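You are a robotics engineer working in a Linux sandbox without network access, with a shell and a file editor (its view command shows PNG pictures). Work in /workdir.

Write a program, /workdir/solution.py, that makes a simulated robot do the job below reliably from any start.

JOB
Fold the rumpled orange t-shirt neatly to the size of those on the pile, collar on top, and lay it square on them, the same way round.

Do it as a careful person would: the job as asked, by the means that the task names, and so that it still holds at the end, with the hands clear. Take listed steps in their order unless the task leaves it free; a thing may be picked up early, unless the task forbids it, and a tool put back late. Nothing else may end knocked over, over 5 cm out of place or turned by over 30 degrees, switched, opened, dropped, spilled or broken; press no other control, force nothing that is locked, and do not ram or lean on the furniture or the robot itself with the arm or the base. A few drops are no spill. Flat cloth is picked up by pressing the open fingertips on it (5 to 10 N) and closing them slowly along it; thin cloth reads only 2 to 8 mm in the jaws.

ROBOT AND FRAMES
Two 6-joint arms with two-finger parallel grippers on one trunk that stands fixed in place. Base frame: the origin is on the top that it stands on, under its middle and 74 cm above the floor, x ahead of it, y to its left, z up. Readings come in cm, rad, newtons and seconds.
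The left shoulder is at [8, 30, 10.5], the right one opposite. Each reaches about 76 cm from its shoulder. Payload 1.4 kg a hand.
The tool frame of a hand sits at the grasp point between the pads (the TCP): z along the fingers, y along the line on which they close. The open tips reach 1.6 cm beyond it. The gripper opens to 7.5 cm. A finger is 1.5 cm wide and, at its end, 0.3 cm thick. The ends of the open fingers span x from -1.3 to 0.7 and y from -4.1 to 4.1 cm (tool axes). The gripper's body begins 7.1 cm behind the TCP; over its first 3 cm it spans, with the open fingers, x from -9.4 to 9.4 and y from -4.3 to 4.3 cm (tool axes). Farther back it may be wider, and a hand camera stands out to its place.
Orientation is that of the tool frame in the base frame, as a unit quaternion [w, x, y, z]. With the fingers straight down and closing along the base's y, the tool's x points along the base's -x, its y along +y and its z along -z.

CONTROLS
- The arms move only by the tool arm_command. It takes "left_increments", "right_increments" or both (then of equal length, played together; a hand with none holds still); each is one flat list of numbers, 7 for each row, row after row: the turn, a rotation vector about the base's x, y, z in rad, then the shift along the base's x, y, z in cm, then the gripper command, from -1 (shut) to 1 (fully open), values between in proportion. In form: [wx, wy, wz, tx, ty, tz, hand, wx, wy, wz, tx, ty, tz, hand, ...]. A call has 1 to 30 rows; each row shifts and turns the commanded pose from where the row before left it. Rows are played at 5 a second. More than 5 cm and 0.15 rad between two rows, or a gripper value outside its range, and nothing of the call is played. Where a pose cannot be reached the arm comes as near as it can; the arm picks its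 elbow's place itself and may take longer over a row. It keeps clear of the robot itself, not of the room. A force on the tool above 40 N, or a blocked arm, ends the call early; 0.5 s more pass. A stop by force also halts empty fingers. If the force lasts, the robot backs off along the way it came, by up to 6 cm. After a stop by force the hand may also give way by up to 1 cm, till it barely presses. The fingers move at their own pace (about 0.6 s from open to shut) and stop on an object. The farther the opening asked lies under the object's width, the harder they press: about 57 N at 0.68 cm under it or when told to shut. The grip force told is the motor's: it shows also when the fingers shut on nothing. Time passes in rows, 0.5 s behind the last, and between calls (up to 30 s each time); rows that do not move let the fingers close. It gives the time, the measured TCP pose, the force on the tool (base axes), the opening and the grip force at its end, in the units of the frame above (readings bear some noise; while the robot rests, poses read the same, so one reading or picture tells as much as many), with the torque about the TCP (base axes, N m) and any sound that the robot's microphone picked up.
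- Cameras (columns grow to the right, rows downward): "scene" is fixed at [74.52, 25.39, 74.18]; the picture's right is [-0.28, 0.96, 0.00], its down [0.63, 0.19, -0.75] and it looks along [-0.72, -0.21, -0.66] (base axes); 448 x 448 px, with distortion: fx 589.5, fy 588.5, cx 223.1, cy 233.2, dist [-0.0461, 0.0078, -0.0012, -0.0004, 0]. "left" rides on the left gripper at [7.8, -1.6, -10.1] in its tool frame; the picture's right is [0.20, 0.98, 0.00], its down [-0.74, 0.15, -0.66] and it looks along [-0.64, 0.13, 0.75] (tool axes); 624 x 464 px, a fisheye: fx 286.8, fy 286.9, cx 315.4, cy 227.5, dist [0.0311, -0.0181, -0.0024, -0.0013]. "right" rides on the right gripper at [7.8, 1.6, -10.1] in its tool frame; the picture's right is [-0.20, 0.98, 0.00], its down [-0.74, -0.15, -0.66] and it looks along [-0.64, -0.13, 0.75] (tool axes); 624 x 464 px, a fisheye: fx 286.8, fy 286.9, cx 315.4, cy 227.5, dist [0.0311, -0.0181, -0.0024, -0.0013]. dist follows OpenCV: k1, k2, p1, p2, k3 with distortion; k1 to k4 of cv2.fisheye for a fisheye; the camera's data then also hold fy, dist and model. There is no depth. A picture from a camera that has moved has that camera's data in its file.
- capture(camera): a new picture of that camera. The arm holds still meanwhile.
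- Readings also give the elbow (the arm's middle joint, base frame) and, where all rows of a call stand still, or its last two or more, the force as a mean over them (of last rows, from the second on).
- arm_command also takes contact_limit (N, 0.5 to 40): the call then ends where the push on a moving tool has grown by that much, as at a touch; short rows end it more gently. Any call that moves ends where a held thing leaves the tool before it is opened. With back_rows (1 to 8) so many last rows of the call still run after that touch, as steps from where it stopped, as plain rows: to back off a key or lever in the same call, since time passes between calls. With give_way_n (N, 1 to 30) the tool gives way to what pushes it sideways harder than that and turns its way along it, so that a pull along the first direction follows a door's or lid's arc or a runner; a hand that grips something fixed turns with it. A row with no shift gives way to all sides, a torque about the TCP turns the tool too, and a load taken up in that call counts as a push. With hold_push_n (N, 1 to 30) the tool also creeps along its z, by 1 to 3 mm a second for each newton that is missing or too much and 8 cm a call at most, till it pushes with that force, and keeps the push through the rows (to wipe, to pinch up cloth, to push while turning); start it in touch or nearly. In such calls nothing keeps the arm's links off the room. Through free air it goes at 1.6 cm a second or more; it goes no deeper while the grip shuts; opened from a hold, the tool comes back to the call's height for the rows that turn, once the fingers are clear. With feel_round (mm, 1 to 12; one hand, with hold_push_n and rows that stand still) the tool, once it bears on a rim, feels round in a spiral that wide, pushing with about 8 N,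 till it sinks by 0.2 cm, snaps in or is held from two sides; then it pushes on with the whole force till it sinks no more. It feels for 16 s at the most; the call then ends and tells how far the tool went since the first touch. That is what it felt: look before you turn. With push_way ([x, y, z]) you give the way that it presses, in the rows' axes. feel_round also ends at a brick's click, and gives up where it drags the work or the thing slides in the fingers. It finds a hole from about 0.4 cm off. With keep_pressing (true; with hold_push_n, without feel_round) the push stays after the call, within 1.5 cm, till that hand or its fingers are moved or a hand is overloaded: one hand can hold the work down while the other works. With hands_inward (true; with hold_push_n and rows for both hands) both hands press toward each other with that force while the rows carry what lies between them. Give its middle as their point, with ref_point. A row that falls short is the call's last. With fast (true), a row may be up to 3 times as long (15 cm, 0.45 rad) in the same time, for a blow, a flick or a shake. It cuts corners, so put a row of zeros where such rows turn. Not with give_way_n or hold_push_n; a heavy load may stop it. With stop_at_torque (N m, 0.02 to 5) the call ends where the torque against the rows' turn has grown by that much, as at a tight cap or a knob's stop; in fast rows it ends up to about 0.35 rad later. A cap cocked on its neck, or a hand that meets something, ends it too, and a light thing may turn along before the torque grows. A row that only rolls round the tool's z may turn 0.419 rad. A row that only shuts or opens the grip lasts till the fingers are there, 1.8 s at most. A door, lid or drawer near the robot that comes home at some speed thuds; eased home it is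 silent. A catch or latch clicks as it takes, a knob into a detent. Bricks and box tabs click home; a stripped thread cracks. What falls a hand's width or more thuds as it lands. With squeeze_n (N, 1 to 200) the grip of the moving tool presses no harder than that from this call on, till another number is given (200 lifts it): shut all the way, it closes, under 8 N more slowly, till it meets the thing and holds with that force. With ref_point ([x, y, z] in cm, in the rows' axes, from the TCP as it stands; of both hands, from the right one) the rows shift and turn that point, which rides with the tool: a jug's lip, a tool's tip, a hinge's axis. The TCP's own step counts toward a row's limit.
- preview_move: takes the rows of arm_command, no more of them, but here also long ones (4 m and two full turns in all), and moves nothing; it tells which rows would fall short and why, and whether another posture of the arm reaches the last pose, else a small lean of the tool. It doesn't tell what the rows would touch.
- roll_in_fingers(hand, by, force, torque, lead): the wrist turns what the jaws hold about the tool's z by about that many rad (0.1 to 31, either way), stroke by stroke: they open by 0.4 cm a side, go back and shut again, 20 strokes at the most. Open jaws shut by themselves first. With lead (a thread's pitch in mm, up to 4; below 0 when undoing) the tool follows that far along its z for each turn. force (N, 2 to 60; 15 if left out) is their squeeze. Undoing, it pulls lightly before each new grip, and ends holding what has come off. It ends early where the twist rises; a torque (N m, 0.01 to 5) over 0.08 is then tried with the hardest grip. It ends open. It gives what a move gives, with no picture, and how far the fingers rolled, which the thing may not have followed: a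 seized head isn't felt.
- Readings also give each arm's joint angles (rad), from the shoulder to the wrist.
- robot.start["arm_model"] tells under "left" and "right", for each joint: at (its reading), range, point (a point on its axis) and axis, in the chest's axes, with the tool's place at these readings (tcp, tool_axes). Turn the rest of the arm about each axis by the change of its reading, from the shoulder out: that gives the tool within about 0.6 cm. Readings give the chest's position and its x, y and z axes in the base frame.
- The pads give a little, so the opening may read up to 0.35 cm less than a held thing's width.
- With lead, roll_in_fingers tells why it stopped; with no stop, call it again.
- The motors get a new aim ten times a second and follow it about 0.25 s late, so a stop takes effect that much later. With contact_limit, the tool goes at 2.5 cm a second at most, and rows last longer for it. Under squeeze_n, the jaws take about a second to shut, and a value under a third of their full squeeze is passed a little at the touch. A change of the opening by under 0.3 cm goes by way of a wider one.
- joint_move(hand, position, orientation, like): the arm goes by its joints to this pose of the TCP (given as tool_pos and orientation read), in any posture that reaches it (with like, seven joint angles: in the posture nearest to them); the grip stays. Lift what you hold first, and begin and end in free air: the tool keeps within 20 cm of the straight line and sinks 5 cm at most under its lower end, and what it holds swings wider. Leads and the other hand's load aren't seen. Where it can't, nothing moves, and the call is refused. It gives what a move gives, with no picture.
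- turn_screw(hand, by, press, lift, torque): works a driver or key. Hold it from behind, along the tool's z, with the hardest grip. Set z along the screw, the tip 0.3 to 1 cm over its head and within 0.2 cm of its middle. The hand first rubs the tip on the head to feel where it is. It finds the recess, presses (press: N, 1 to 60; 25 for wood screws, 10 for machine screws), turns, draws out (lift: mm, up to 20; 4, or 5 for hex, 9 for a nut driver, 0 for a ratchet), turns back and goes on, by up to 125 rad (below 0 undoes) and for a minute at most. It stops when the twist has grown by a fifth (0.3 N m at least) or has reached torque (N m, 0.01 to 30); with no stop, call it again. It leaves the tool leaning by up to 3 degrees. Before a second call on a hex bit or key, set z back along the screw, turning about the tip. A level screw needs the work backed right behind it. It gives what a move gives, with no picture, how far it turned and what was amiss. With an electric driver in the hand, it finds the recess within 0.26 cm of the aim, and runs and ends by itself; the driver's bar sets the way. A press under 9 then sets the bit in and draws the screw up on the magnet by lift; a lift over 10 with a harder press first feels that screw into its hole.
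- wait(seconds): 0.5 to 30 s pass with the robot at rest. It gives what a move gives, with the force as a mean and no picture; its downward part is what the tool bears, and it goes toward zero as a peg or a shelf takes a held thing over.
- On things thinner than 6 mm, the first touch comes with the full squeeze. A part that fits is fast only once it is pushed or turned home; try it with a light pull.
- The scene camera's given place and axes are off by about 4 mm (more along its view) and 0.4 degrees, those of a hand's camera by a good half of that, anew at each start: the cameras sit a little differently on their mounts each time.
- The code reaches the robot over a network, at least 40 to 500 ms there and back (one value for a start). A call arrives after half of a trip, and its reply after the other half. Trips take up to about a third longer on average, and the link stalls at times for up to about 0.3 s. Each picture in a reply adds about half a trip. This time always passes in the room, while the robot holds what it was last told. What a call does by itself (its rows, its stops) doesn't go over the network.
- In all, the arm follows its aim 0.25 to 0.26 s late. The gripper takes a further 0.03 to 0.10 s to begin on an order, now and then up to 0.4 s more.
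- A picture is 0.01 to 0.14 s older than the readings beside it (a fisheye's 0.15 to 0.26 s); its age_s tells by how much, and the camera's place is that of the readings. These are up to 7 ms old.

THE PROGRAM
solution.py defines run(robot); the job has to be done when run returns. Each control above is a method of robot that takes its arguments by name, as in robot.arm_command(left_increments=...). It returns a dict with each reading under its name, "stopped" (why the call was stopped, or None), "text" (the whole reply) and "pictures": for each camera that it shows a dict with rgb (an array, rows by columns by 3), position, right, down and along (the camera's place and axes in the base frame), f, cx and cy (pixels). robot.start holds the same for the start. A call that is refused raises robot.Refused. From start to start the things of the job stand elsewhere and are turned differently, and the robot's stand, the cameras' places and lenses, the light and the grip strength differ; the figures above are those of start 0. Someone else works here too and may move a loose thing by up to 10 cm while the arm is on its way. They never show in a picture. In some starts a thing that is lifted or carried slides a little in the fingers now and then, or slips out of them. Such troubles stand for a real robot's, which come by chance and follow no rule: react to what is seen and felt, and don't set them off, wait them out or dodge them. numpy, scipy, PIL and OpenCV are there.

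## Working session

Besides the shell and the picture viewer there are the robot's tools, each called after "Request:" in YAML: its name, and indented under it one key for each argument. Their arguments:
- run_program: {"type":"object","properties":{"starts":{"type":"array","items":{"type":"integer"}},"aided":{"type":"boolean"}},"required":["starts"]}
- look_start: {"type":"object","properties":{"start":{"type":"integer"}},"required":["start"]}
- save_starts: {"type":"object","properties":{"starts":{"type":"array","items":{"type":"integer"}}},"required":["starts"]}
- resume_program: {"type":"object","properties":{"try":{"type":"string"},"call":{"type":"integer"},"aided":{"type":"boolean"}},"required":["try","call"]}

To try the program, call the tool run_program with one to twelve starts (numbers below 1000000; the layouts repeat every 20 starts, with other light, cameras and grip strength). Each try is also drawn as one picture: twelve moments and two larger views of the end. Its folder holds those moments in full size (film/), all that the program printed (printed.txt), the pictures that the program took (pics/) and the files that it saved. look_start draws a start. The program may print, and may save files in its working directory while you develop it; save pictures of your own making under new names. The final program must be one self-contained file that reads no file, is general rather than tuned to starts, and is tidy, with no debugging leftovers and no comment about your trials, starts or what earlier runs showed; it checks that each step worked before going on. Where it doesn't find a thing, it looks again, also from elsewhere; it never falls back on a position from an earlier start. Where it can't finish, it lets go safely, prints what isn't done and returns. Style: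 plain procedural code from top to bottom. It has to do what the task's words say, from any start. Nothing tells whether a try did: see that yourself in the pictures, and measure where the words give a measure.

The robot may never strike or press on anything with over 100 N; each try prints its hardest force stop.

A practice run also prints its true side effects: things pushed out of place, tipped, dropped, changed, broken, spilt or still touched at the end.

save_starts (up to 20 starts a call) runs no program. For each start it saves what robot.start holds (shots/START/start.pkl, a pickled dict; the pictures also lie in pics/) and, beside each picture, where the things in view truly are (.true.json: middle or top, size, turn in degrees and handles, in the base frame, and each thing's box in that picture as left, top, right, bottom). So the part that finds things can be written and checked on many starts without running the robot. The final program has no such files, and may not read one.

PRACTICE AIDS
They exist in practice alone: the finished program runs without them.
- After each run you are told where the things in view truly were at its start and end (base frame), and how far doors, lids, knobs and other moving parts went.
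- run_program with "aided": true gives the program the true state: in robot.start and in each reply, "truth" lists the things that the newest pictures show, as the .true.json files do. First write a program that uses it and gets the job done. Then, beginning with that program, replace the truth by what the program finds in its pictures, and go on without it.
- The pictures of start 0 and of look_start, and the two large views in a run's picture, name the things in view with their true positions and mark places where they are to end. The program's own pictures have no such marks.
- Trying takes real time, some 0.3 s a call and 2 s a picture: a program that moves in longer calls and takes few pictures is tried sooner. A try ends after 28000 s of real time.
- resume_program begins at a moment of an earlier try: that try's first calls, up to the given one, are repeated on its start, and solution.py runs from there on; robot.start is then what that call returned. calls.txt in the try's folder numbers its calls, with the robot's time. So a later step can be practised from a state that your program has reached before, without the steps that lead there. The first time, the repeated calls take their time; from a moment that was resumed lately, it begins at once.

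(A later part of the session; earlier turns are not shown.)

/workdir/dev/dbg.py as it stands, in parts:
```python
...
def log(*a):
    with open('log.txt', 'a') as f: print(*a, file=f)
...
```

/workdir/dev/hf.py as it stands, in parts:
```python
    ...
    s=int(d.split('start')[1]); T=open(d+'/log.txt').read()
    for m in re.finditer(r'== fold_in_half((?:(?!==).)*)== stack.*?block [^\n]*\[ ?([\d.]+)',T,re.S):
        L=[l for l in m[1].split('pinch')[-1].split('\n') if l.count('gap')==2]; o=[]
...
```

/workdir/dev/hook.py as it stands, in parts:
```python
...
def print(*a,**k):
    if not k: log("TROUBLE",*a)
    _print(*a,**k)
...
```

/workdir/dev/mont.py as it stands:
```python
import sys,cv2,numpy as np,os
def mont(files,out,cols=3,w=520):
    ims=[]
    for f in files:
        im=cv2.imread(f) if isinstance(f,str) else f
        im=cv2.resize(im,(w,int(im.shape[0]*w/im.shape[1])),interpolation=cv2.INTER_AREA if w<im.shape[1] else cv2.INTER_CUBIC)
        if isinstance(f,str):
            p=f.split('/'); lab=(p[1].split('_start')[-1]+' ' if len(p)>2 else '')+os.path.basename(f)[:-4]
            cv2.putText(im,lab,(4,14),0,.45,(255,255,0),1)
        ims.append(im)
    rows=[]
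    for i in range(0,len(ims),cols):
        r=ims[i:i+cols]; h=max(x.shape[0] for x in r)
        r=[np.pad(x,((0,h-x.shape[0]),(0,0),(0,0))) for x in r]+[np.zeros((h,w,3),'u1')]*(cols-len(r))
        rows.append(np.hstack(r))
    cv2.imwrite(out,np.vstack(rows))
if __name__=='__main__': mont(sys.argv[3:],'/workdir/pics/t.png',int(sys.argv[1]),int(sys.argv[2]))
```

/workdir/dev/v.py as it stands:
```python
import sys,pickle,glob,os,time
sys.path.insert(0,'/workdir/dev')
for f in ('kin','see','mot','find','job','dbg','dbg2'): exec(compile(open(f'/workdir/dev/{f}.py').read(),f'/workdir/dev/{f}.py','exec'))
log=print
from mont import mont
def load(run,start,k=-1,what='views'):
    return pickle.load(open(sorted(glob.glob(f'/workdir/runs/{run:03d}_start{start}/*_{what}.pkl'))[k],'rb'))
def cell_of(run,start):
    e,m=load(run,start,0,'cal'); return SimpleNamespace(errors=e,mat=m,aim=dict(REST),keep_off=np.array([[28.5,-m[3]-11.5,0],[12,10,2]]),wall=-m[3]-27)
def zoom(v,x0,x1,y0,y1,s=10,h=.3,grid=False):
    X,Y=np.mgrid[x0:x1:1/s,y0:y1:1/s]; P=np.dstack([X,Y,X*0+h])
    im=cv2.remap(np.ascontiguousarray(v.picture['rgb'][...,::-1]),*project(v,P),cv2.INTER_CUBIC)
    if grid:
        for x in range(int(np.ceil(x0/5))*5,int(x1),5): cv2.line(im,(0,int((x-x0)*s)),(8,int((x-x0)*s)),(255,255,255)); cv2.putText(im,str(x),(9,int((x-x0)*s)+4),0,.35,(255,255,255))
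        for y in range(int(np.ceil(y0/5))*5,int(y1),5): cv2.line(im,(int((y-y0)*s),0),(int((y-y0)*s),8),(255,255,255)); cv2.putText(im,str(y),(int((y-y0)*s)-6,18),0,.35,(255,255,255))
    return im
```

View /workdir/pics/t.png

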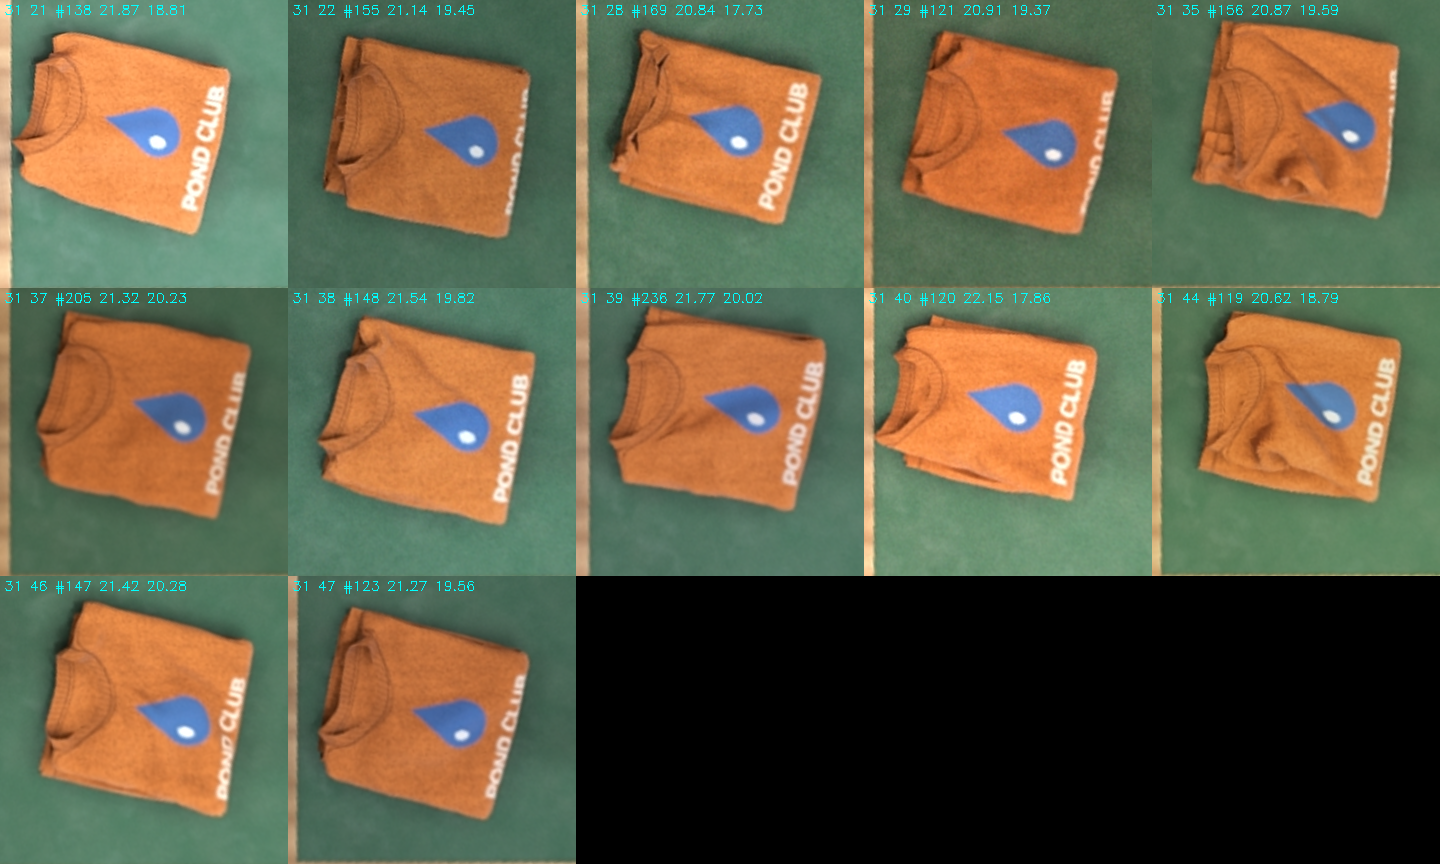

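```bash
cd /workdir; cat dev/lg.sh; cat dev/dbg.py | head -80; dev/lg.sh 031 35 137 156 230; echo; dev/lg.sh 031 44 100 119 230
```

```text
# run start from to
f=/workdir/runs/$(printf %03d $1)_start$2/log.txt
awk -v a=$3 -v b=$4 '/^# /{n=$2} n>=a&&n<=b' $f | grep -v "cap [lr]" | sed "s/real [0-9]*//; s/  */ /g; s/tip //g; s/'//g; s/(the readings.*//; s/\[ /[/g; s/rows //; s/centre.*top_z/z/" | cut -c1-${5:-200}


# ---------------------------------------------------------------- practice only
import time as _time, pickle as _pickle
np.set_printoptions(precision=2, suppress=True, linewidth=220)
DBG = SimpleNamespace(n=0, truth=None, t0=_time.time(), k=0)
def log(*a):
    with open('log.txt', 'a') as f: print(*a, file=f)
def shirt():
    return DBG.truth
def _truth(r):
    for x in r.get('truth') or []:
        if x['name'] == 'orange t-shirt': DBG.truth = x; return {k: x[k] for k in x if k not in ('name', 'box')}
class Spy:
    def __init__(self, robot):
        self.robot = robot; self.start = robot.start; self.Refused = robot.Refused; _truth(robot.start); self.cell = None
    def __getattr__(self, k):
        def f(**kw):
            DBG.n += 1; r = getattr(self.robot, k)(**kw); log('#', DBG.n, k, r['text'][:300].replace('\n', ' ') if k == 'preview_move' else ''); return r
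        return f
    def capture(self, camera):
        DBG.n += 1; r = self.robot.capture(camera=camera); log('#', DBG.n, 'cap', camera, _truth(r) or ''); return r
    def arm_command(self, **kw):
        DBG.n += 1; r = self.robot.arm_command(**kw); s = ''
        for h in HANDS:
            if h + '_increments' in kw:
                rows = np.reshape(kw[h + '_increments'], (-1, 7)); want = chain(h, self.cell.aim[h])[0][-1] + rows[:, 3:6].sum(0)
                q = joints_for(h, r[h + '_tool_pos'], matrix(r[h + '_orientation']))
                s += f" | {h[0]} tip {tip_pose(self.cell, h, q)[0].round(1)} {tip_pose(self.cell, h, q)[1].round().astype(int)} err {(r[h + '_tool_pos'] - want).round(1)} F {np.round(r[h + '_ft_force']).astype(int)} gap {r[h + '_finger_gap']}"
        extra = [l for l in r['text'].split('\n') if not l.startswith(('left_', 'right_', 'chest', 'clock', 'left joints', 'right joints', 'stops so', 'hardest'))]
        log('#', DBG.n, 't', r['clock'], 'real', round(_time.time() - DBG.t0), 'rows', len(rows), s, *extra)
        return r
def dump(name, obj):
    _pickle.dump(obj, open(f'{DBG.n:03d}_{name}.pkl', 'wb'))
def show(name, rgb):
    cv2.imwrite(f'{DBG.n:03d}_{name}.jpg', np.ascontiguousarray(rgb[..., ::-1]), [cv2.IMWRITE_JPEG_QUALITY, 93])
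awk: fatal: cannot open file `/workdir/runs/025_start35/log.txt' for reading: No such file or directory
awk: fatal: cannot open file `/workdir/runs/025_start44/log.txt' for reading: No such file or directory
```

```bash
cd /workdir; dev/lg.sh 31 35 141 153 260; echo; dev/lg.sh 31 44 104 116 260; echo; dev/lg.sh 31 29 106 118 260
```

```text
# 141 cap scene {z: 3.9, own_corners: [[25.3, -14.1, 0.9], [18.8, -12.5, 1.7], [30.7, 19.3, 0.8], [22.4, 18.3, 1.7]], lies_open: 0.52, neck: [28.8, 26.8, 0.2]}
cloth 794 printed 1.52
block [24.55 6.65] 81.75 [42.25 19.3 0.97 1.11]
pinch [array([35.2, 25.2]), array([20. , 26.8])] [[-54.0, 23.0, -0.0], [69.0, 27.0, 3.0]] 1.33
# 142 t 350.4 17 | l [37. 28.7 9.3] [-54 24 1] err [-0.2 -0.3 0.3] F [-3 -2 -1] gap 3.5 | r [17.6 22.4 9.1] [69 28 5] err [-0.3 -0.5 0.1] F [-1 -6 -1] gap 3.51
ROOM -1.4 [((31, 6), -1.4), ((31, 6), -0.1)]
# 143 t 354.6 12 | l [35.5 24.5 0.4] [-53 25 0] err [0.3 -0.7 1.7] F [-4 1 13] gap 0.19 | r [20.6 28.6 1.1] [69 33 3] err [0.6 1.6 3.5] F [-1 -4 5] gap 0.33
# 144 t 356.6 5 | l [35.3 29. 1.3] [-55 22 -3] err [-0.5 -0.1 -0.2] F [-5 -2 -1] gap 0.18 | r [20.5 30.7 2.3] [73 38 8] err [-0.1 -0. 0.9] F [-1 -4 1] gap 0.32
# 145 t 362.8 22 | l [29.8 -7.4 2. ] [-52 14 22] err [-0.6 0.6 0.2] F [-1 4 1] gap 0.16 | r [15.9 -4.6 2.3] [13 34 26] err [0.5 0.6 0.5] F [0 2 3] gap 0.31
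# 146 t 364.1 3 | l [30.2 -8.9 2.1] [-52 16 22] err [0. 0.1 0.1] F [-2 7 -1] gap 2.04 | r [15.3 -6. 2. ] [13 32 25] err [0.1 0.2 -0. ] F [1 4 1] gap 2.04
# 147 t 366.8 8 | l [29.8 -11.8 8.4] [-55 19 22] err [-0. 0.1 -1.1] F [0 2 -1] gap 4.01 | r [14.7 -9.5 9. ] [6 30 12] err [-0. -0.3 -0.5] F [2 -1 -3] gap 3.96
# 148 t 371.5 20 | l [29.8 17.7 39. ] [71 -20 -47] err [0.1 -0.1 0. ] F [1 -2 2] gap 0.24 | r [21.5 -8.6 36.1] [-41 0 44] err [-0.1 -0. -0.2] F [-3 1 -4] gap 0.33
block [27.92 -32.63] 178.7281488901439 [22.44 18.76 0.98 0.37]
pile 3.3000000000000003 [32.2 -32.78]
# 150 t 372.8 1 | l [29.8 17.7 39. ] [71 -20 -47] err [0.1 -0.1 0. ] F [0 -1 2] gap 0.24 | r [21.5 -8.6 36.1] [-41 0 44] err [-0.1 -0. -0.2] F [-2 1 -4] gap 0.33
# 151 t 375.6 11 | r [28.8 -35.5 32.7] [-116 -20 42] err [-0.1 0.1 -0.1] F [1 0 1] gap 0.33
block [28.08 -32. ] -178.354194444977 [21.42 19.46 0.98 0.33]
pile 3.3000000000000003 [32.07 -32.47]
topview vs side [0.16 0.64]
== take_packet 152
# 153 t 378.6 10 | l [29.8 17.7 39. ] [71 -21 -47] err [0.1 -0.1 0. ] F [1 -1 3] gap 0.24 | r [22.8 -9.4 39.2] [-43 -16 49] err [0.6 -0.1 0.1] F [-2 -1 -2] gap 0.33

# 104 cap scene {z: 3.7, own_corners: [[22.9, -13.2, 1.7], [19.1, -12.2, 1.5], [33.7, 17.5, 1.5], [24.3, 19.5, 2.5]], lies_open: 0.49, neck: [30.5, 27.5, 0.2]}
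cloth 743 printed 2.68
block [25.63 6.96] 78.75 [42.57 17.51 1. 0.94]
pinch [array([36.2, 26. ]), array([23.4, 27.4])] [[-56.0, 20.0, 0.0], [52.0, 33.0, 0.0]] 0.19
# 105 t 288.0 17 | l [38.1 29.4 9.3] [-56 22 0] err [-0.1 -0.4 0.3] F [-3 0 0] gap 3.56 | r [21.6 23. 9.1] [54 37 4] err [0.3 -0.5 0.2] F [0 0 0] gap 3.48
ROOM -1.2 [((31, 6), -1.2), ((31, 6), 0.1)]
# 106 t 292.7 12 | l [36.2 25.6 0.3] [-55 21 -1] err [-0. -0.4 1.6] F [-3 0 14] gap 0.2 | r [24.6 29. 1.1] [51 38 1] err [1.1 1.3 3.6] F [-1 -3 5] gap 0.3
# 107 t 295.0 5 | l [36.1 29.7 1.2] [-56 19 -1] err [-0.8 -0.2 -0.3] F [-5 -2 1] gap 0.2 | r [24.9 30.9 2.3] [54 43 3] err [0.7 -0.4 0.8] F [1 0 0] gap 0.28
# 108 t 301.5 23 | l [28.8 -8.3 2.4] [-60 18 14] err [-0.5 0.3 0.7] F [-3 4 1] gap 0.18 | r [17.8 -4.8 2.5] [16 38 11] err [0.9 0.2 0.7] F [2 3 2] gap 0.24
# 109 t 303.1 3 | l [28.8 -9.4 2.1] [-60 19 14] err [-0.2 0.3 0.1] F [-3 7 -2] gap 1.98 | r [16.9 -6.1 1.9] [16 36 8] err [0.2 -0.1 -0.1] F [2 -1 -1] gap 1.96
# 110 t 306.1 8 | l [28.3 -12.3 9. ] [-63 21 14] err [-0.2 0.3 -0.5] F [-2 4 -3] gap 3.96 | r [16.2 -9.1 9. ] [9 36 0] err [0.1 -0.2 -0.5] F [1 -3 -2] gap 3.96
# 111 t 311.2 20 | l [29.5 18. 39.5] [71 -20 -50] err [-0.1 0.2 -0.2] F [1 -1 4] gap 0.32 | r [22.3 -9. 35.6] [-42 -1 42] err [0.3 -0. -0.1] F [-1 -1 -3] gap 0.32
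block [28.01 -27.94] 179.20507722702774 [22.37 18.39 0.98 0.37]
pile 3.35 [32.23 -27.98]
# 113 t 313.3 1 | l [29.5 18. 39.5] [71 -20 -50] err [-0.1 0.2 -0.2] F [1 0 3] gap 0.32 | r [22.3 -9. 35.6] [-42 -1 42] err [0.3 -0. -0.1] F [0 1 -3] gap 0.32
# 114 t 316.5 11 | r [29. -30.6 32.9] [-115 -20 42] err [0. 0.3 0. ] F [1 2 2] gap 0.32
block [28.4 -27.19] 179.83638207942164 [22.05 19.58 0.98 0.24]
pile 3.35 [32.09 -27.73]
topview vs side [0.39 0.75]
== take_packet 115
# 116 t 320.4 10 | l [29.5 18. 39.4] [71 -20 -49] err [-0.1 0.3 -0.2] F [0 -2 0] gap 0.32 | r [23. -9.9 38.4] [-45 -18 47] err [0.3 -0.3 -0.1] F [-1 -1 -4] gap 0.32

# 106 cap scene {z: 4.3, own_corners: [[25.9, -13.8, 1.0], [17.3, -12.9, 0.8], [33.8, 16.3, 1.5], [23.9, 20.4, 1.2]], lies_open: 0.51, neck: [30.9, 27.2, 0.2]}
cloth 785 printed 1.24
block [26.17 6.37] 77.75 [42.74 18.42 1. 0.94]
pinch [array([37.6, 24.2]), array([23.6, 26.8])] [[-57.0, 21.0, 0.0], [53.0, 32.0, 0.0]] 0.19
# 107 t 246.7 17 | l [39.8 27.7 9.4] [-56 24 0] err [0.2 -0.2 0.4] F [2 0 2] gap 3.49 | r [21.8 22.8 9.6] [55 38 5] err [0.2 -0.3 0.6] F [0 -3 0] gap 3.46
ROOM -1.2 [((31, 6), -1.2), ((31, 6), 0.1)]
# 108 t 250.7 12 | l [37.9 23.5 0.3] [-57 23 0] err [0.3 -0.6 1.7] F [-3 1 11] gap 0.19 | r [24.7 28.1 1. ] [52 37 1] err [1. 1.1 3.5] F [0 -4 5] gap 0.19
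# 109 t 252.5 5 | l [38.4 27.7 1.4] [-57 21 0] err [-0.1 -0.5 -0.1] F [-6 -2 -1] gap 0.19 | r [24.9 30.5 2.6] [55 42 3] err [0.4 -0.2 1.1] F [2 3 2] gap 0.19
# 110 t 259.6 22 | l [30.8 -8.1 2.6] [-58 19 17] err [0.2 -0. 0.8] F [-1 3 2] gap 0.19 | r [16.8 -4.3 2.4] [17 32 14] err [0. 0.3 0.6] F [2 2 2] gap 0.19
# 111 t 260.8 3 | l [30.8 -9.1 2.3] [-58 19 17] err [0.4 -0. 0.3] F [-2 5 -1] gap 1.95 | r [16.6 -5.7 1.8] [16 31 12] err [0.1 -0.1 -0.2] F [2 1 0] gap 1.98
# 112 t 263.4 8 | l [30.2 -12.2 9.8] [-61 22 16] err [0.4 -0.2 0.3] F [-4 9 -3] gap 4.0 | r [15.9 -8.7 9.2] [9 30 2] err [0. -0.2 -0.3] F [2 -1 -2] gap 3.97
# 113 t 267.9 19 | l [30.2 17.2 38.7] [66 -19 -48] err [0.4 -0.2 -0. ] F [0 -1 2] gap 0.22 | r [22.3 -8.8 35.3] [-40 -3 42] err [0.3 0.2 -0.3] F [-1 1 -2] gap 0.35
block [28.14 -27.96] 179.1175673722548 [22.21 18.43 0.98 0.35]
pile 3.35 [32.39 -27.94]
# 115 t 268.9 1 | l [30.2 17.2 38.7] [66 -19 -48] err [0.4 -0.2 -0. ] F [1 0 2] gap 0.22 | r [22.3 -8.8 35.4] [-40 -3 42] err [0.3 0.2 -0.3] F [0 2 -2] gap 0.35
# 116 t 271.7 11 | r [29.1 -30.8 32.9] [-115 -20 41] err [-0. 0.2 0. ] F [2 2 2] gap 0.35
block [28.28 -27.19] -177.54979293493236 [21.33 19.32 0.97 0.44]
pile 3.35 [32.29 -27.72]
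topview vs side [0.14 0.76]
== take_packet 117
# 118 t 274.7 10 | l [30.2 17.2 38.7] [66 -19 -48] err [0.4 -0.1 -0. ] F [1 -1 2] gap 0.22 | r [23.2 -9.7 38.8] [-42 -19 48] err [0.5 -0.1 0. ] F [-1 -1 -4] gap 0.35
```

```bash
cd /workdir; grep -n "crease" dev/job24.py; grep "cap " runs/031_start29/log.txt | tail -1; grep -o "real [0-9]*" runs/031_start44/log.txt | tail -1;  grep -o "real [0-9]*" runs/031_start29/log.txt | tail -1; python3 dev/fin.py 026; python3 dev/sum.py 026 | grep -o "^[0-9]*:\|HALF[0-9]* [^ ]* PK[0-9]* [^ ]*" | tr '\n' ' '; python3 - <<'E'
import json,glob
for t in json.load(open(glob.glob('/workdir/shots/0/pics/*scene.true.json')[0])):
    if 'shirt' in t['name']: print(t)
E
cat dev/fin.py; ls dev runs | tr '\n' ' '
```

```text
245:    crease, holds_found = cell.pile.width / 2, []
246:    pairs = ((0, (crease - 1.1, 39.6), (crease + 0.3, 1.3)), (2, (crease + 1, 39.2), HEM_CORNER),
344:    crease = (GRID[cloth.mask] @ strip.way).max() - cell.pile.length + 1.5
347:        reach, drawn = corner @ strip.way - crease, corner + 4 * strip.way
# 132 cap right {'centre': [30.1, -27.6, 5.6], 'corners': [[39.1, -36.3, 5.8], [38.5, -17.7, 5.9], [20.4, -18.7, 5.8], [19.5, -35.9, 4.3]], 'top_z': 8.2, 'own_corners': [[19.9, -32.8, 4.9], [20.3, -22.6, 4.3], [27.1, -31.7, 6.5], [34.4, -28.5, 4.6]], 'lies_open': 0.25, 'neck': [19.8, -28.2, 4.3]}
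real 5893
real 2209
5 131 c [0.6 0.1 5.5] neck [-10.5   0.5   4.3] top 8.1 [[9.7, -8.7, 5.6], [9.1, 10.2, 7.5], [-10.5, 7.8, 5.5], [-10.4, -8.9, 6.1]]
8 206 c [ 0.4 -0.2  5.6] neck [-12.2  -0.1   4.3] top 7.8 [[10.4, -8.4, 5.5], [9.2, 9.0, 5.0], [-11.7, 7.4, 4.1], [-12.5, -6.7, 5.1]]
9 132 c [ 1.2 -0.6  5.5] neck [-10.5  -0.5   4.3] top 8.2 [[10.8, 8.0, 6.4], [-9.0, 9.2, 5.5], [-9.6, -8.7, 5.7], [9.7, -9.7, 5.0]]
20 143 c [0.9 0.1 5.6] neck [-9.8  0.6  4.3] top 8.2 [[10.7, 8.9, 5.6], [-8.8, 9.0, 4.3], [-10.4, -7.7, 6.1], [9.0, -9.4, 6.1]]
23 146 c [ 1.6 -0.6  5.6] neck [-9.5 -0.2  4.5] top 8.3 [[10.3, 9.4, 6.1], [-9.3, 7.6, 5.9], [-9.1, -8.1, 5.0], [9.1, -10.7, 6.0]]
24 132 c [ 1.6 -0.2  5.6] neck [-10.   -1.1   4.3] top 8.2 [[10.3, 8.4, 5.5], [-9.0, 9.7, 5.0], [-8.9, -9.7, 5.2], [9.5, -10.3, 6.3]]
27 169 c [ 1.2 -0.7  5.5] neck [-9.4  1.6  4.3] top 7.8 [[10.6, -10.2, 6.0], [10.6, 8.6, 4.7], [-10.0, 8.6, 4.2], [-8.6, -9.6, 5.8]]
30 262 c [1.2 0.4 5.5] neck [-10.4   0.2   4.3] top 8.2 [[10.3, -8.2, 4.9], [10.2, 9.7, 5.0], [-10.0, 9.1, 4.3], [-9.0, -9.5, 5.7]]
33 147 c [ 1.1 -0.6  5.4] neck [-9.7 -0.7  4.7] top 8.0 [[10.4, -9.4, 5.8], [9.2, 8.9, 7.4], [-9.8, 8.7, 5.1], [-8.8, -9.9, 4.8]]
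5: HALF100 [42.8,18.45,0.99,0.92] PK116 [22.25,19.64,0.99,0.51] 8: HALF175 [42.72,16.85,0.99,1.,] PK191 [22.22,17.87,0.98,1.04] 9: HALF101 [42.7,18.16,1.,0.88] PK117 [21.47,19.59,0.98,0.5,] 18: HALF257 [42.58,17.89,0.99,1.03] PK273 [22.5,18.89,0.99,0.58] 20: HALF102 [42.07,18.15,0.99,1.01] PK118 [22.47,19.21,1.,0.44] 23: HALF115 [42.28,18.79,0.98,1.02] PK131 [21.39,19.96,0.99,0.38] 24: HALF101 [42.04,19.26,0.99,0.93] PK117 [21.89,19.7,0.99,0.82] 27: HALF138 [42.85,18.84,1.,1.06] PK154 [22.73,19.56,0.99,0.66] 30: HALF101 [42.84,18.23,1.,0.93] PK117 [19.87,20.35,0.99,0.61] HALF231 [42.72,19.14,1.,1.01] PK247 [22.59,19.82,0.99,0.82] 31: 33: HALF116 [42.83,17.46,1.,1.03] PK132 [21.29,19.48,1.,0.34] 36: exec(open('/workdir/dev/v.py').read())
import re,ast
r=int(sys.argv[1]); ims=[]
for d in sorted(glob.glob('/workdir/runs/%03d_start*'%r),key=lambda d:int(d.split('start')[1])):
    s=int(d.split('start')[1]); L=open(d+'/log.txt').read().split('\n')
    if len(sys.argv)>2 and str(s) not in sys.argv[2:]: continue
    for i,l in enumerate(L):
        if l.startswith('== check_pile'):
            c=[x for x in L[i:] if ' cap right' in x]
            if not c: continue
            c=c[0]; n=int(c.split()[1]); v=pickle.load(open(d+'/%03d_pile.pkl'%n,'rb')); sh={2:-5,14:-5,15:-5,18:-5,5:-10,6:-10,10:-10}.get(s%20,0); y=-27.5+sh
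            im=zoom(v,12,45,y-16.5,y+16.5,12,6,False); px=lambda p:np.round((np.array(p)[...,1::-1]-[y-16.5,12])*12).astype(np.int32)
            cv2.polylines(im,[px([[28.5+a*11.45,y+b*9.45] for a,b in((1,1),(1,-1),(-1,-1),(-1,1))])],True,(255,255,255))
            if '{' in c:
                t=ast.literal_eval(c[c.index('{'):]); o=np.array([28.5,y,0]); print(s,n,'c',(t['centre']-o).round(1),'neck',(t['neck']-o).round(1),'top',t['top_z'],(t['corners']-o).round(1).tolist())
            cv2.putText(im,f'{s} #{n}',(4,14),0,.5,(255,255,0)); ims.append(im)
mont(ims,'/workdir/pics/t.png',4,396)
dev: cal1.py cal2.py cal3.py cal4.py cal5.py cal6.py calib.py col.py common.py common1.py dbg.py dbg2.py dl.sh e1.py e10.py e11.py e12.py e13.py e14.py e2.py e3.py e4.py e5.py e6.py e7.py e8.py e9.py emb.py f6.py fake.py fin.py find.py fit2.py fitballs.py fk.py geo.py hf.py hook.py job.py job18.py job22.py job24.py kin.py lays.py lg.sh mk.sh mont.py mot.py mot0.py mot1.py mot24.py par.py pk.py replay.py res.py rl.sh rm.py see.py seq.py sum.py v.py viewsearch.py  runs: 002_start7 003_start0 004_start0 005_start0 006_start13 006_start2 006_start4 006_start7 007_start0 007_start1 007_start13 007_start5 007_start7 007_start8 008_start0 008_start1 008_start10 008_start12 008_start13 008_start14 008_start4 008_start5 008_start7 008_start8 009_start0 009_start1 009_start3 010_start8 011_start8 012_start8 013_start0 013_start1 013_start3 014_start8 015_start8 016_start8 017_start0 017_start1 017_start13 017_start2 017_start3 017_start4 017_start5 017_start6 017_start7 017_start8 018_start0 018_start1 018_start13 018_start2 018_start3 018_start5 018_start7 018_start8 019_start1 020_start1 021_start1 022_start1 023_start0 023_start1 023_start11 023_start15 023_start16 023_start17 023_start18 023_start19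 023_start2 023_start5 023_start8 023_start9 024_start20 024_start23 024_start24 024_start25 024_start26 024_start27 024_start30 024_start31 024_start32 024_start33 024_start34 024_start36 025_start13 026_start18 026_start20 026_start23 026_start24 026_start27 026_start30 026_start31 026_start33 026_start36 026_start5 026_start8 026_start9 027_start20 028_start20 029_start20 030_start20 031_start21 031_start22 031_start28 031_start29 031_start35 031_start37 031_start38 031_start39 031_start40 031_start44 031_start46 031_start47 Traceback (most recent call last):
  File "<stdin>", line 3, in <module>
TypeError: string indices must be integers, not 'str'
```

```bash
cd /workdir; cat dev/lays.py dev/seq.py dev/v.py; ls runs/031_start44/*top.jpg | xargs -n1 basename | tr '\n' ' '
```

```text
import sys,re,glob,numpy as np,ast
np.set_printoptions(precision=1,suppress=True,linewidth=200)
for d in sorted(glob.glob('/workdir/runs/%03d_start*'%int(sys.argv[1])),key=lambda d:int(d.split('start')[1])):
    rank=None; sp=[]; on=0
    for l in open(d+'/log.txt'):
        if l.startswith('hold'): rank=l[6:].split(',')[0]; sp=[]; on=rank in('0','2'); want=l.strip().split('(')[-1][:4]
        m=re.findall(r'tip \[([^]]*)\].*?gap ([\d.]+)',l)
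        if on and len(m)==2:
            a,b=[np.array(x[0].split(),float) for x in m]
            if float(m[0][1])<1 and a[2]<37.5: sp.append('%.1f'%np.linalg.norm(a-b)+('' if sp else '(%s/%s)'%(m[0][1],m[1][1])))
        if on and l.startswith('fit'): m=re.search(r'\] (\d+) creases \[(.*)\]',l); print(d.split('start')[1],'r'+rank,want,*sp[:6],'b'+m[1],np.array(m[2].split(),float)); on=0
import sys,glob,cv2,numpy as np
r=int(sys.argv[1]); W=int(sys.argv[2]); C=int(sys.argv[3]); rows=[]
for s in sys.argv[4:]:
    fs=sorted(glob.glob(f'/workdir/runs/{r:03d}_start{s}/*_top.jpg'))[1:]; ims=[]
    for f in fs:
        im=cv2.imread(f)[10:225]; im=im[:,:360] if glob.glob(f[:-7]+'pile.pkl') else im[:,125:485]; im=cv2.resize(im,(W,W*215//360),interpolation=cv2.INTER_AREA); cv2.putText(im,s+':'+f[-11:-8],(2,11),0,.4,(255,255,0)); ims.append(im)
    ims+=[ims[0]*0]*(-len(ims)%C); rows+=[np.hstack(ims[i:i+C]) for i in range(0,len(ims),C)]
cv2.imwrite('/workdir/pics/t.png',np.vstack(rows))
import sys,pickle,glob,os,time
sys.path.insert(0,'/workdir/dev')
for f in ('kin','see','mot','find','job','dbg','dbg2'): exec(compile(open(f'/workdir/dev/{f}.py').read(),f'/workdir/dev/{f}.py','exec'))
log=print
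from mont import mont
def load(run,start,k=-1,what='views'):
    return pickle.load(open(sorted(glob.glob(f'/workdir/runs/{run:03d}_start{start}/*_{what}.pkl'))[k],'rb'))
def cell_of(run,start):
    e,m=load(run,start,0,'cal'); return SimpleNamespace(errors=e,mat=m,aim=dict(REST),keep_off=np.array([[28.5,-m[3]-11.5,0],[12,10,2]]),wall=-m[3]-27)
def zoom(v,x0,x1,y0,y1,s=10,h=.3,grid=False):
    X,Y=np.mgrid[x0:x1:1/s,y0:y1:1/s]; P=np.dstack([X,Y,X*0+h])
    im=cv2.remap(np.ascontiguousarray(v.picture['rgb'][...,::-1]),*project(v,P),cv2.INTER_CUBIC)
    if grid:
        for x in range(int(np.ceil(x0/5))*5,int(x1),5): cv2.line(im,(0,int((x-x0)*s)),(8,int((x-x0)*s)),(255,255,255)); cv2.putText(im,str(x),(9,int((x-x0)*s)+4),0,.35,(255,255,255))
        for y in range(int(np.ceil(y0/5))*5,int(y1),5): cv2.line(im,(int((y-y0)*s),0),(int((y-y0)*s),8),(255,255,255)); cv2.putText(im,str(y),(int((y-y0)*s)-6,18),0,.35,(255,255,255))
    return im
021_top.jpg 025_top.jpg 034_top.jpg 048_top.jpg 060_top.jpg 072_top.jpg 084_top.jpg 094_top.jpg 104_top.jpg 112_top.jpg 115_top.jpg 119_top.jpg 130_top.jpg 134_top.jpg 138_top.jpg 150_top.jpg 159_top.jpg 171_top.jpg 185_top.jpg 198_top.jpg 210_top.jpg 224_top.jpg 238_top.jpg 250_top.jpg 262_top.jpg 275_top.jpg 289_top.jpg 303_top.jpg 317_top.jpg 330_top.jpg 334_top.jpg 349_top.jpg 358_top.jpg 370_top.jpg 
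```

```bash
cd /workdir; python3 dev/lays.py 31 | grep "^44"; cat > /tmp/a.py <<'E'
exec(open('/workdir/dev/v.py').read())
ims=[]
for n in (171,185,198,210,224,238,250,262,275,289,303,317):
    vs=pickle.load(open(f'/workdir/runs/031_start44/{n:03d}_views.pkl','rb'))
    im=zoom(vs[0],3,46,-18,40,8); cv2.putText(im,str(n),(4,14),0,.5,(255,255,0)); ims.append(im)
mont(ims,'/workdir/pics/t.png',4,464)
E
python3 /tmp/a.py
```

```text
44 r2 39.6 37.9(0.32/0.4) 35.9 38.8 38.7 38.4 b10 [11.4 11.5]
44 r0 38.8 38.5(0.32/0.32) 36.7 38.3 37.8 38.0 b12 [9.3 9.2]
44 r0 38.8 38.8(0.28/0.28) 37.3 38.3 38.2 38.1 b5 [9.5 9.6]
44 r2 39.6 31.9(0.3/0.36) 30.6 33.9 35.5 34.3 34.3 b19 [14.9 10.4]
44 r0 38.8 37.3(0.32/0.26) 35.8 38.0 38.0 38.0 b7 [10.4  8. ]
44 r0 38.8 38.8(0.32/0.2) 36.9 38.1 38.1 38.0 b35 [12.1  7.2]
44 r0 38.8 38.2(0.32/0.22) 36.4 38.1 38.2 37.9 b36 [4.8 6.1]
44 r2 39.6 37.8(0.32/0.32) 36.4 39.5 38.8 38.9 b39 [12.3  8.7]
44 r0 38.8 38.2(0.32/0.26) 36.8 38.4 38.4 38.1 b47 [5.7 4.5]
44 r2 39.6 37.6(0.28/0.22) 36.1 39.2 39.1 38.9 b47 [11.2  8.1]
44 r2 39.6 36.5(0.32/0.2) 35.2 38.9 39.4 39.3 38.7 b57 [9.  7.2]
44 r2 39.6 36.5(0.28/0.2) 35.2 38.8 39.2 38.9 38.8 b35 [10.2  8.1]
44 r0 38.8 38.7(0.32/0.2) 37.3 38.7 38.4 38.2 b58 [3.8 5.7]
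44 r2 39.6 36.8(0.28/0.26) 35.0 38.9 39.1 39.0 38.8 b58 [12.1  7.8]
44 r2 39.6 35.6(0.32/0.2) 34.2 38.1 39.3 39.0 38.8 b89 [10.7  5. ]
```

View /workdir/pics/t.png

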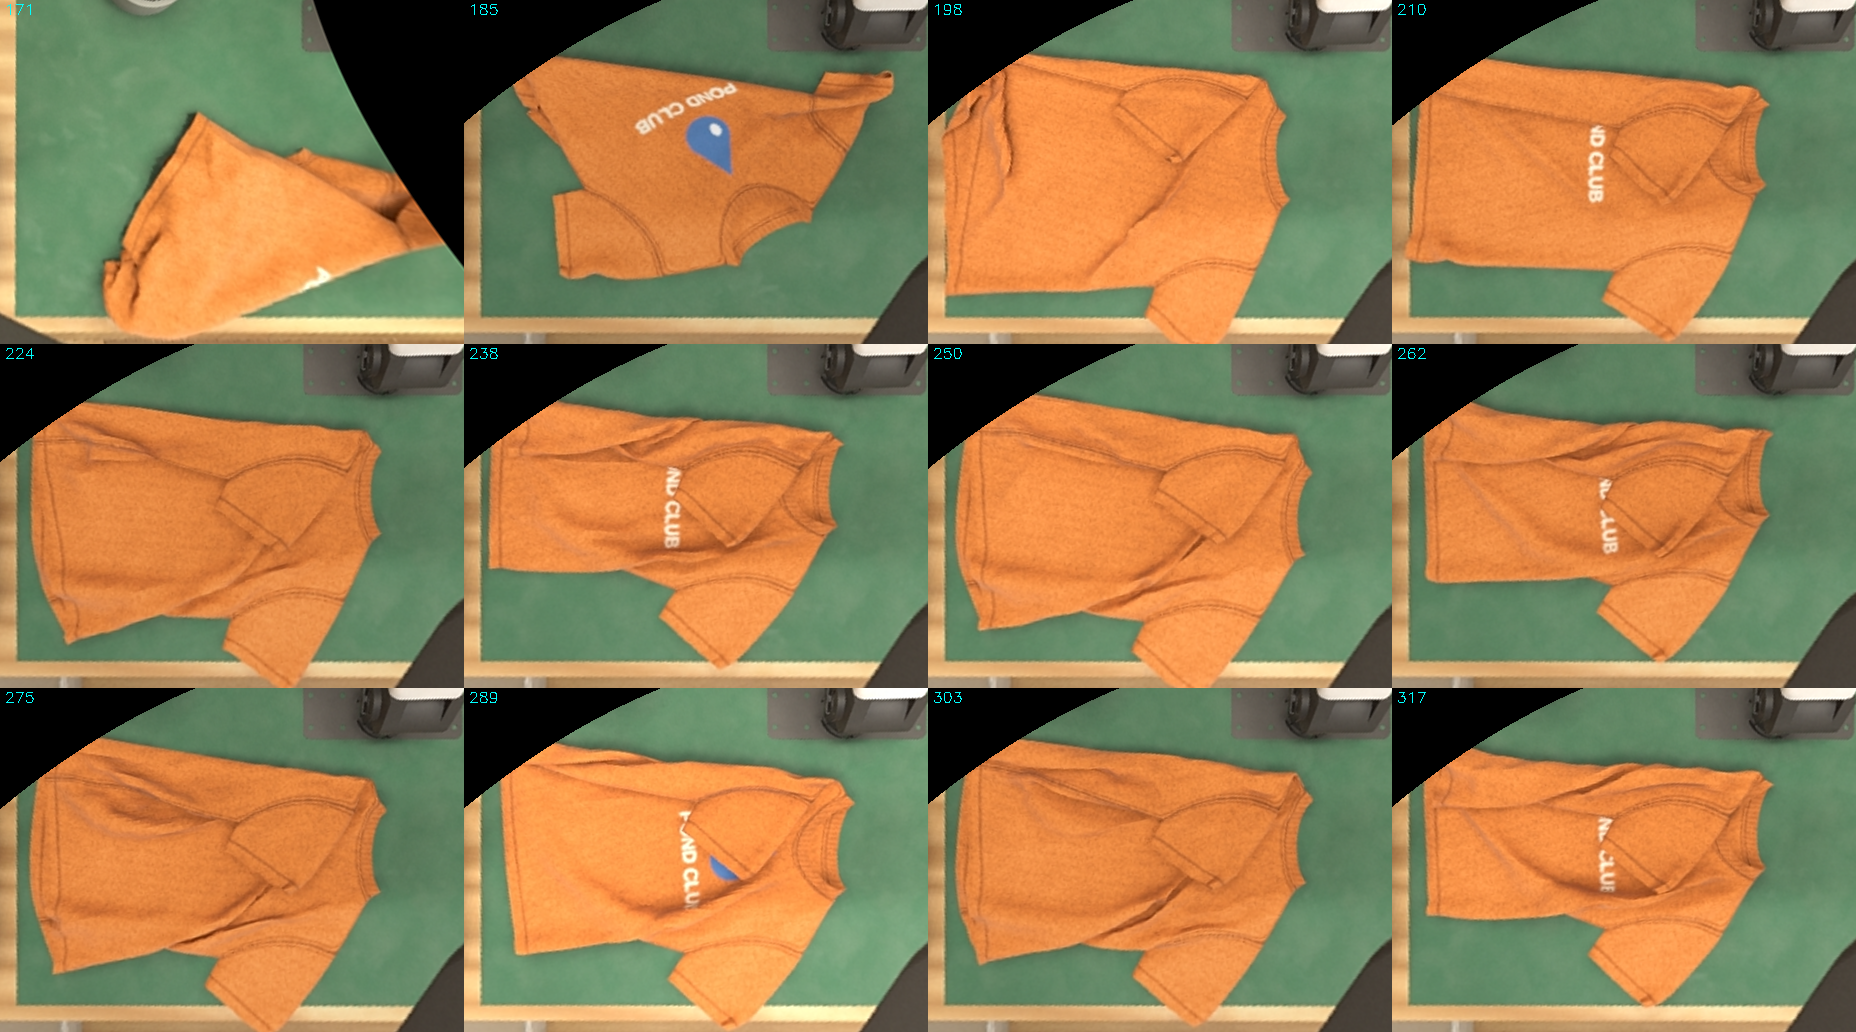

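```bash
cd /workdir; cat > dev/hem.py <<'E'
import sys,re,glob,numpy as np
np.set_printoptions(precision=1,suppress=True,linewidth=200)
tot=0
for r in sys.argv[1:]:
  for d in sorted(glob.glob('/workdir/runs/%03d_start*'%int(r)),key=lambda d:int(d.split('start')[1])):
    st=0
    for l in open(d+'/log.txt'):
        if l.startswith('fit'):
            m=re.search(r'\] (\d+) creases \[(.*)\]',l)
            if st==2:
                tot+=1
                if float(g[0][0])<0.255: print(r,d.split('start')[1],n,'r'+rank,'b'+b,pl,*['%s(F%s %s)'%x for x in g],'-> b'+m[1])
            b=m[1]; st=0
        if l.startswith('hold'): rank=l[6:].split(',')[0]; g=[]; st=rank in('0','2','2.5','3')
        if st==1 and l.startswith('pinch'): pl=np.array(re.findall(r'array\(\[([^]]*)\]',l)[1].split(','),float)
        if st==1 and l.startswith('== hang'): st=2; n=l.split()[-1]
        m=re.findall(r'r tip \[([^]]*)\].*?F \[([^]]*)\] gap ([\d.]+)',l)
        if st==1 and m and float(m[0][2])<1 and float(m[0][0].split()[2])<3: g.append((m[0][2],m[0][1].split()[2],np.array(m[0][0].split(),float)[:2]-pl))
print(tot)
E
python3 dev/hem.py 24 26 31 | sed 's/  */ /g;s/\[ /[/g'
```

```text
24 20 53 r2 b37 [8. -6.4] 0.2(F9 [-0.3 1.2]) 0.23(F13 [-0.6 1.5]) 0.18(F19 [-0.6 1.4]) -> b13
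24 20 66 r0 b13 [33. -11.8] 0.23(F9 [0.5 0.1]) 0.34(F12 [0.5 0. ]) -> b14
24 20 182 r0 b6 [31. -14.2] 0.25(F8 [-0.1 0.4]) -> b8
24 20 196 r0 b8 [27.8 -14.2] 0.23(F8 [0.2 0.5]) 0.22(F13 [0.3 0.3]) 0.21(F17 [0.2 0.3]) -> b8Traceback (most recent call last):
  File "/workdir/dev/hem.py", line 12, in <module>
    if float(g[0][0])<0.255: print(r,d.split('start')[1],n,'r'+rank,'b'+b,pl,*['%s(F%s %s)'%x for x in g],'-> b'+m[1])
             ~^^^
IndexError: list index out of range
```

```bash
cd /workdir; sed -i 's/if float(g\[0\]\[0\])<0.255/if g and float(g[0][0])<0.255/' dev/hem.py; python3 dev/hem.py 24 26 31 | sed 's/  */ /g;s/\[ /[/g' | tail -n +5
```

```text
24 23 88 r0 b18 [28.4 -14.2] 0.24(F13 [0.3 0. ]) -> b11
24 24 162 r2 b39 [9. -7.] 0.25(F10 [0. 0.1]) -> b14
24 26 63 r0 b17 [32.6 -11.8] 0.24(F9 [0.3 0.1]) -> b12
24 30 64 r0 b6 [32. -12.8] 0.21(F9 [0.3 0.1]) 0.32(F12 [0.3 0.1]) -> b11
24 33 134 r0 b3 [33.4 -12.8] 0.23(F9 [0.1 0.1]) 0.24(F13 [0.1 0.1]) -> b44
24 33 206 r0 b29 [30.4 -10. ] 0.24(F10 [0.1 0. ]) -> b8
24 36 192 r0 b10 [29.8 -14. ] 0.18(F10 [0.2 -0.2]) 0.21(F14 [0.3 -0.4]) 0.88(F1 [0.3 -0.5]) 0.23(F19 [0.3 -0.3]) -> b38
26 5 63 r0 b4 [33. -12.4] 0.24(F8 [0.3 0.1]) -> b12
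26 9 51 r2 b63 [8.6 -4.8] 0.25(F9 [-0.7 0.2]) -> b5
26 18 79 r0 b26 [28.6 -14. ] 0.24(F11 [0.4 0. ]) -> b38
26 18 91 r0 b38 [31.8 -12.2] 0.24(F9 [0. -0.1]) -> b38
26 18 103 r2 b38 [29.8 -15.8] 0.24(F10 [0. -0.2]) -> b40
26 18 127 r0 b34 [31. -12.] 0.24(F8 [0.2 -0.1]) -> b100
26 18 231 r0 b6 [34.4 -12. ] 0.24(F7 [0.3 -0.2]) -> b13
26 20 64 r0 b5 [32.6 -11.8] 0.22(F9 [0.3 -0.1]) 0.67(F13 [0.3 -0.2]) -> b15
26 23 65 r2 b39 [7.6 -6.2] 0.25(F10 [-0.5 0.8]) -> b12
26 24 75 r0 b38 [26. -12.2] 0.2(F10 [0.2 0.1]) 0.34(F13 [0.3 0. ]) -> b9
26 24 204 r0 b2 [32. -14.8] 0.22(F4 [0.3 0.2]) 0.34(F8 [0.5 0.1]) -> b10
26 27 88 r0 b28 [30.8 -11.4] 0.23(F12 [0.1 0.1]) 0.27(F15 [0.3 0.1]) -> b5
26 27 228 r2.5 b38 [39.8 2. ] 0.25(F8 [0.2 0. ]) -> b71
26 27 278 r0 b6 [32.8 -14. ] 0.21(F11 [0.1 0.2]) 0.3(F16 [0.1 0.2]) -> b8
26 30 75 r0 b13 [29.8 -13.8] 0.25(F8 [0.2 0. ]) -> b8
26 31 100 r0 b7 [33.4 -13.4] 0.23(F9 [0.5 0.1]) 0.55(F13 [0.4 0. ]) -> b9
26 31 236 r2 b43 [12. -12.2] 0.23(F11 [-0.2 0.8]) 0.7(F16 [-0.4 1. ]) -> b70
26 36 75 r0 b18 [29.2 -14.2] 0.21(F9 [0.1 0. ]) 0.36(F15 [0.2 -0.1]) -> b7
31 28 99 r0 b26 [28.8 -11.4] 0.25(F9 [0.1 0.1]) -> b7
31 28 112 r0 b7 [29.8 -14.4] 0.23(F11 [0.6 0.2]) 0.31(F13 [0.5 0.1]) -> b8
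31 29 64 r0 b7 [29.2 -14.8] 0.22(F9 [0.3 -0.1]) 0.26(F12 [0.2 -0.2]) -> b10
31 35 111 r0 b26 [30.8 -11.6] 0.22(F12 [0.3 0. ]) 0.6(F16 [0.2 0.1]) -> b9
31 37 136 r2 b27 [36. 2.2] 0.24(F5 [0.1 -0.2]) 0.26(F10 [0.3 -0.1]) -> b8
31 37 160 r0 b21 [28.6 -13.8] 0.23(F8 [0.5 0.1]) 0.34(F13 [0.5 0.1]) -> b7
31 38 76 r0 b13 [28.6 -14.6] 0.25(F12 [0.4 -0.1]) -> b28
31 38 90 r0 b28 [31.8 -13.2] 0.23(F10 [0.3 -0.3]) 0.2(F13 [0.2 -0.2]) 0.27(F18 [0.1 -0.2]) -> b30
31 38 103 r0 b30 [31.6 -12.8] 0.2(F10 [0.4 -0.1]) 0.64(F14 [0.2 -0.3]) -> b6
31 39 66 r2 b59 [15.6 -9.4] 0.19(F13 [0.1 0.1]) 0.22(F18 [0.1 0.1]) 0.22(F22 [0.2 0.5]) -> b103
31 40 64 r0 b16 [31.4 -12.4] 0.23(F9 [0.3 -0.1]) 0.23(F12 [0.4 -0.2]) 0.61(F15 [0.3 -0.2]) -> b18
31 40 76 r0 b18 [28.6 -14.6] 0.25(F11 [0.3 -0.1]) -> b14
31 44 214 r0 b7 [29.4 -14.2] 0.2(F9 [0.5 0. ]) 0.2(F14 [0.3 -0.1]) 0.22(F17 [0.3 -0.1]) -> b35
31 44 228 r0 b35 [31.4 -12.4] 0.22(F9 [0.4 0. ]) 0.24(F13 [0.4 -0.1]) 0.28(F16 [0.4 -0.1]) -> b36
31 44 265 r2 b47 [31. -13.] 0.22(F10 [0.2 0. ]) 0.3(F12 [0.2 -0.3]) -> b47
31 44 278 r2 b47 [33.6 -11.8] 0.2(F7 [0.4 -0.2]) 0.28(F12 [0.5 -0.2]) -> b57
31 44 292 r2 b57 [33.2 -11. ] 0.2(F8 [0.4 -0.2]) 0.32(F11 [0.5 -0.3]) -> b35
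31 44 307 r0 b35 [28.6 -13.6] 0.2(F8 [0.5 -0.2]) 0.22(F12 [0.7 -0.3]) 0.28(F17 [0.5 -0.3]) -> b58
31 44 338 r2 b58 [35.4 -10. ] 0.2(F8 [0.7 -0.2]) 0.2(F10 [0.5 -0.3]) 0.2(F13 [0.4 -0.5]) -> b89
159
```

```bash
cd /workdir; cat > /tmp/a.py <<'E'
exec(open('/workdir/dev/v.py').read())
import re
ims=[]
for s in (35,44,28,38,21,22,29,37,39,40,46,47):
    L=open(f'/workdir/runs/031_start{s}/log.txt').read(); i=L.index('== fold_in_half'); n=int(L[i:].split()[2])+4
    p=[np.array(x.split(','),float) for x in re.findall(r'array\(\[([^]]*)\]',L[i:][L[i:].index('pinch ['):].split('\n')[0])]
    l=[x for x in L[i:].split('\n') if x.startswith(f'# {n+2} ')][0]; t=re.findall(r'tip \[([^]]*)\].*?gap ([\d.]+)',l)
    vs=pickle.load(open(f'/workdir/runs/031_start{s}/{n:03d}_views.pkl','rb'))
    im=zoom(vs[0],14,42,2,32,13,.8); cv2.putText(im,f'{s} {t[0][1]} {t[1][1]}',(4,14),0,.5,(255,255,0)); ims.append(im)
    for q,c in [(x,(255,255,255)) for x in p]+[(np.array(x[0].split(),float),(255,0,0)) for x in t]: cv2.circle(im,(int((q[1]-2)*13),int((q[0]-14)*13)),3,c,-1)
mont(ims,'/workdir/pics/t.png',4,390)
E
python3 /tmp/a.py
```

```text
(no output)
```

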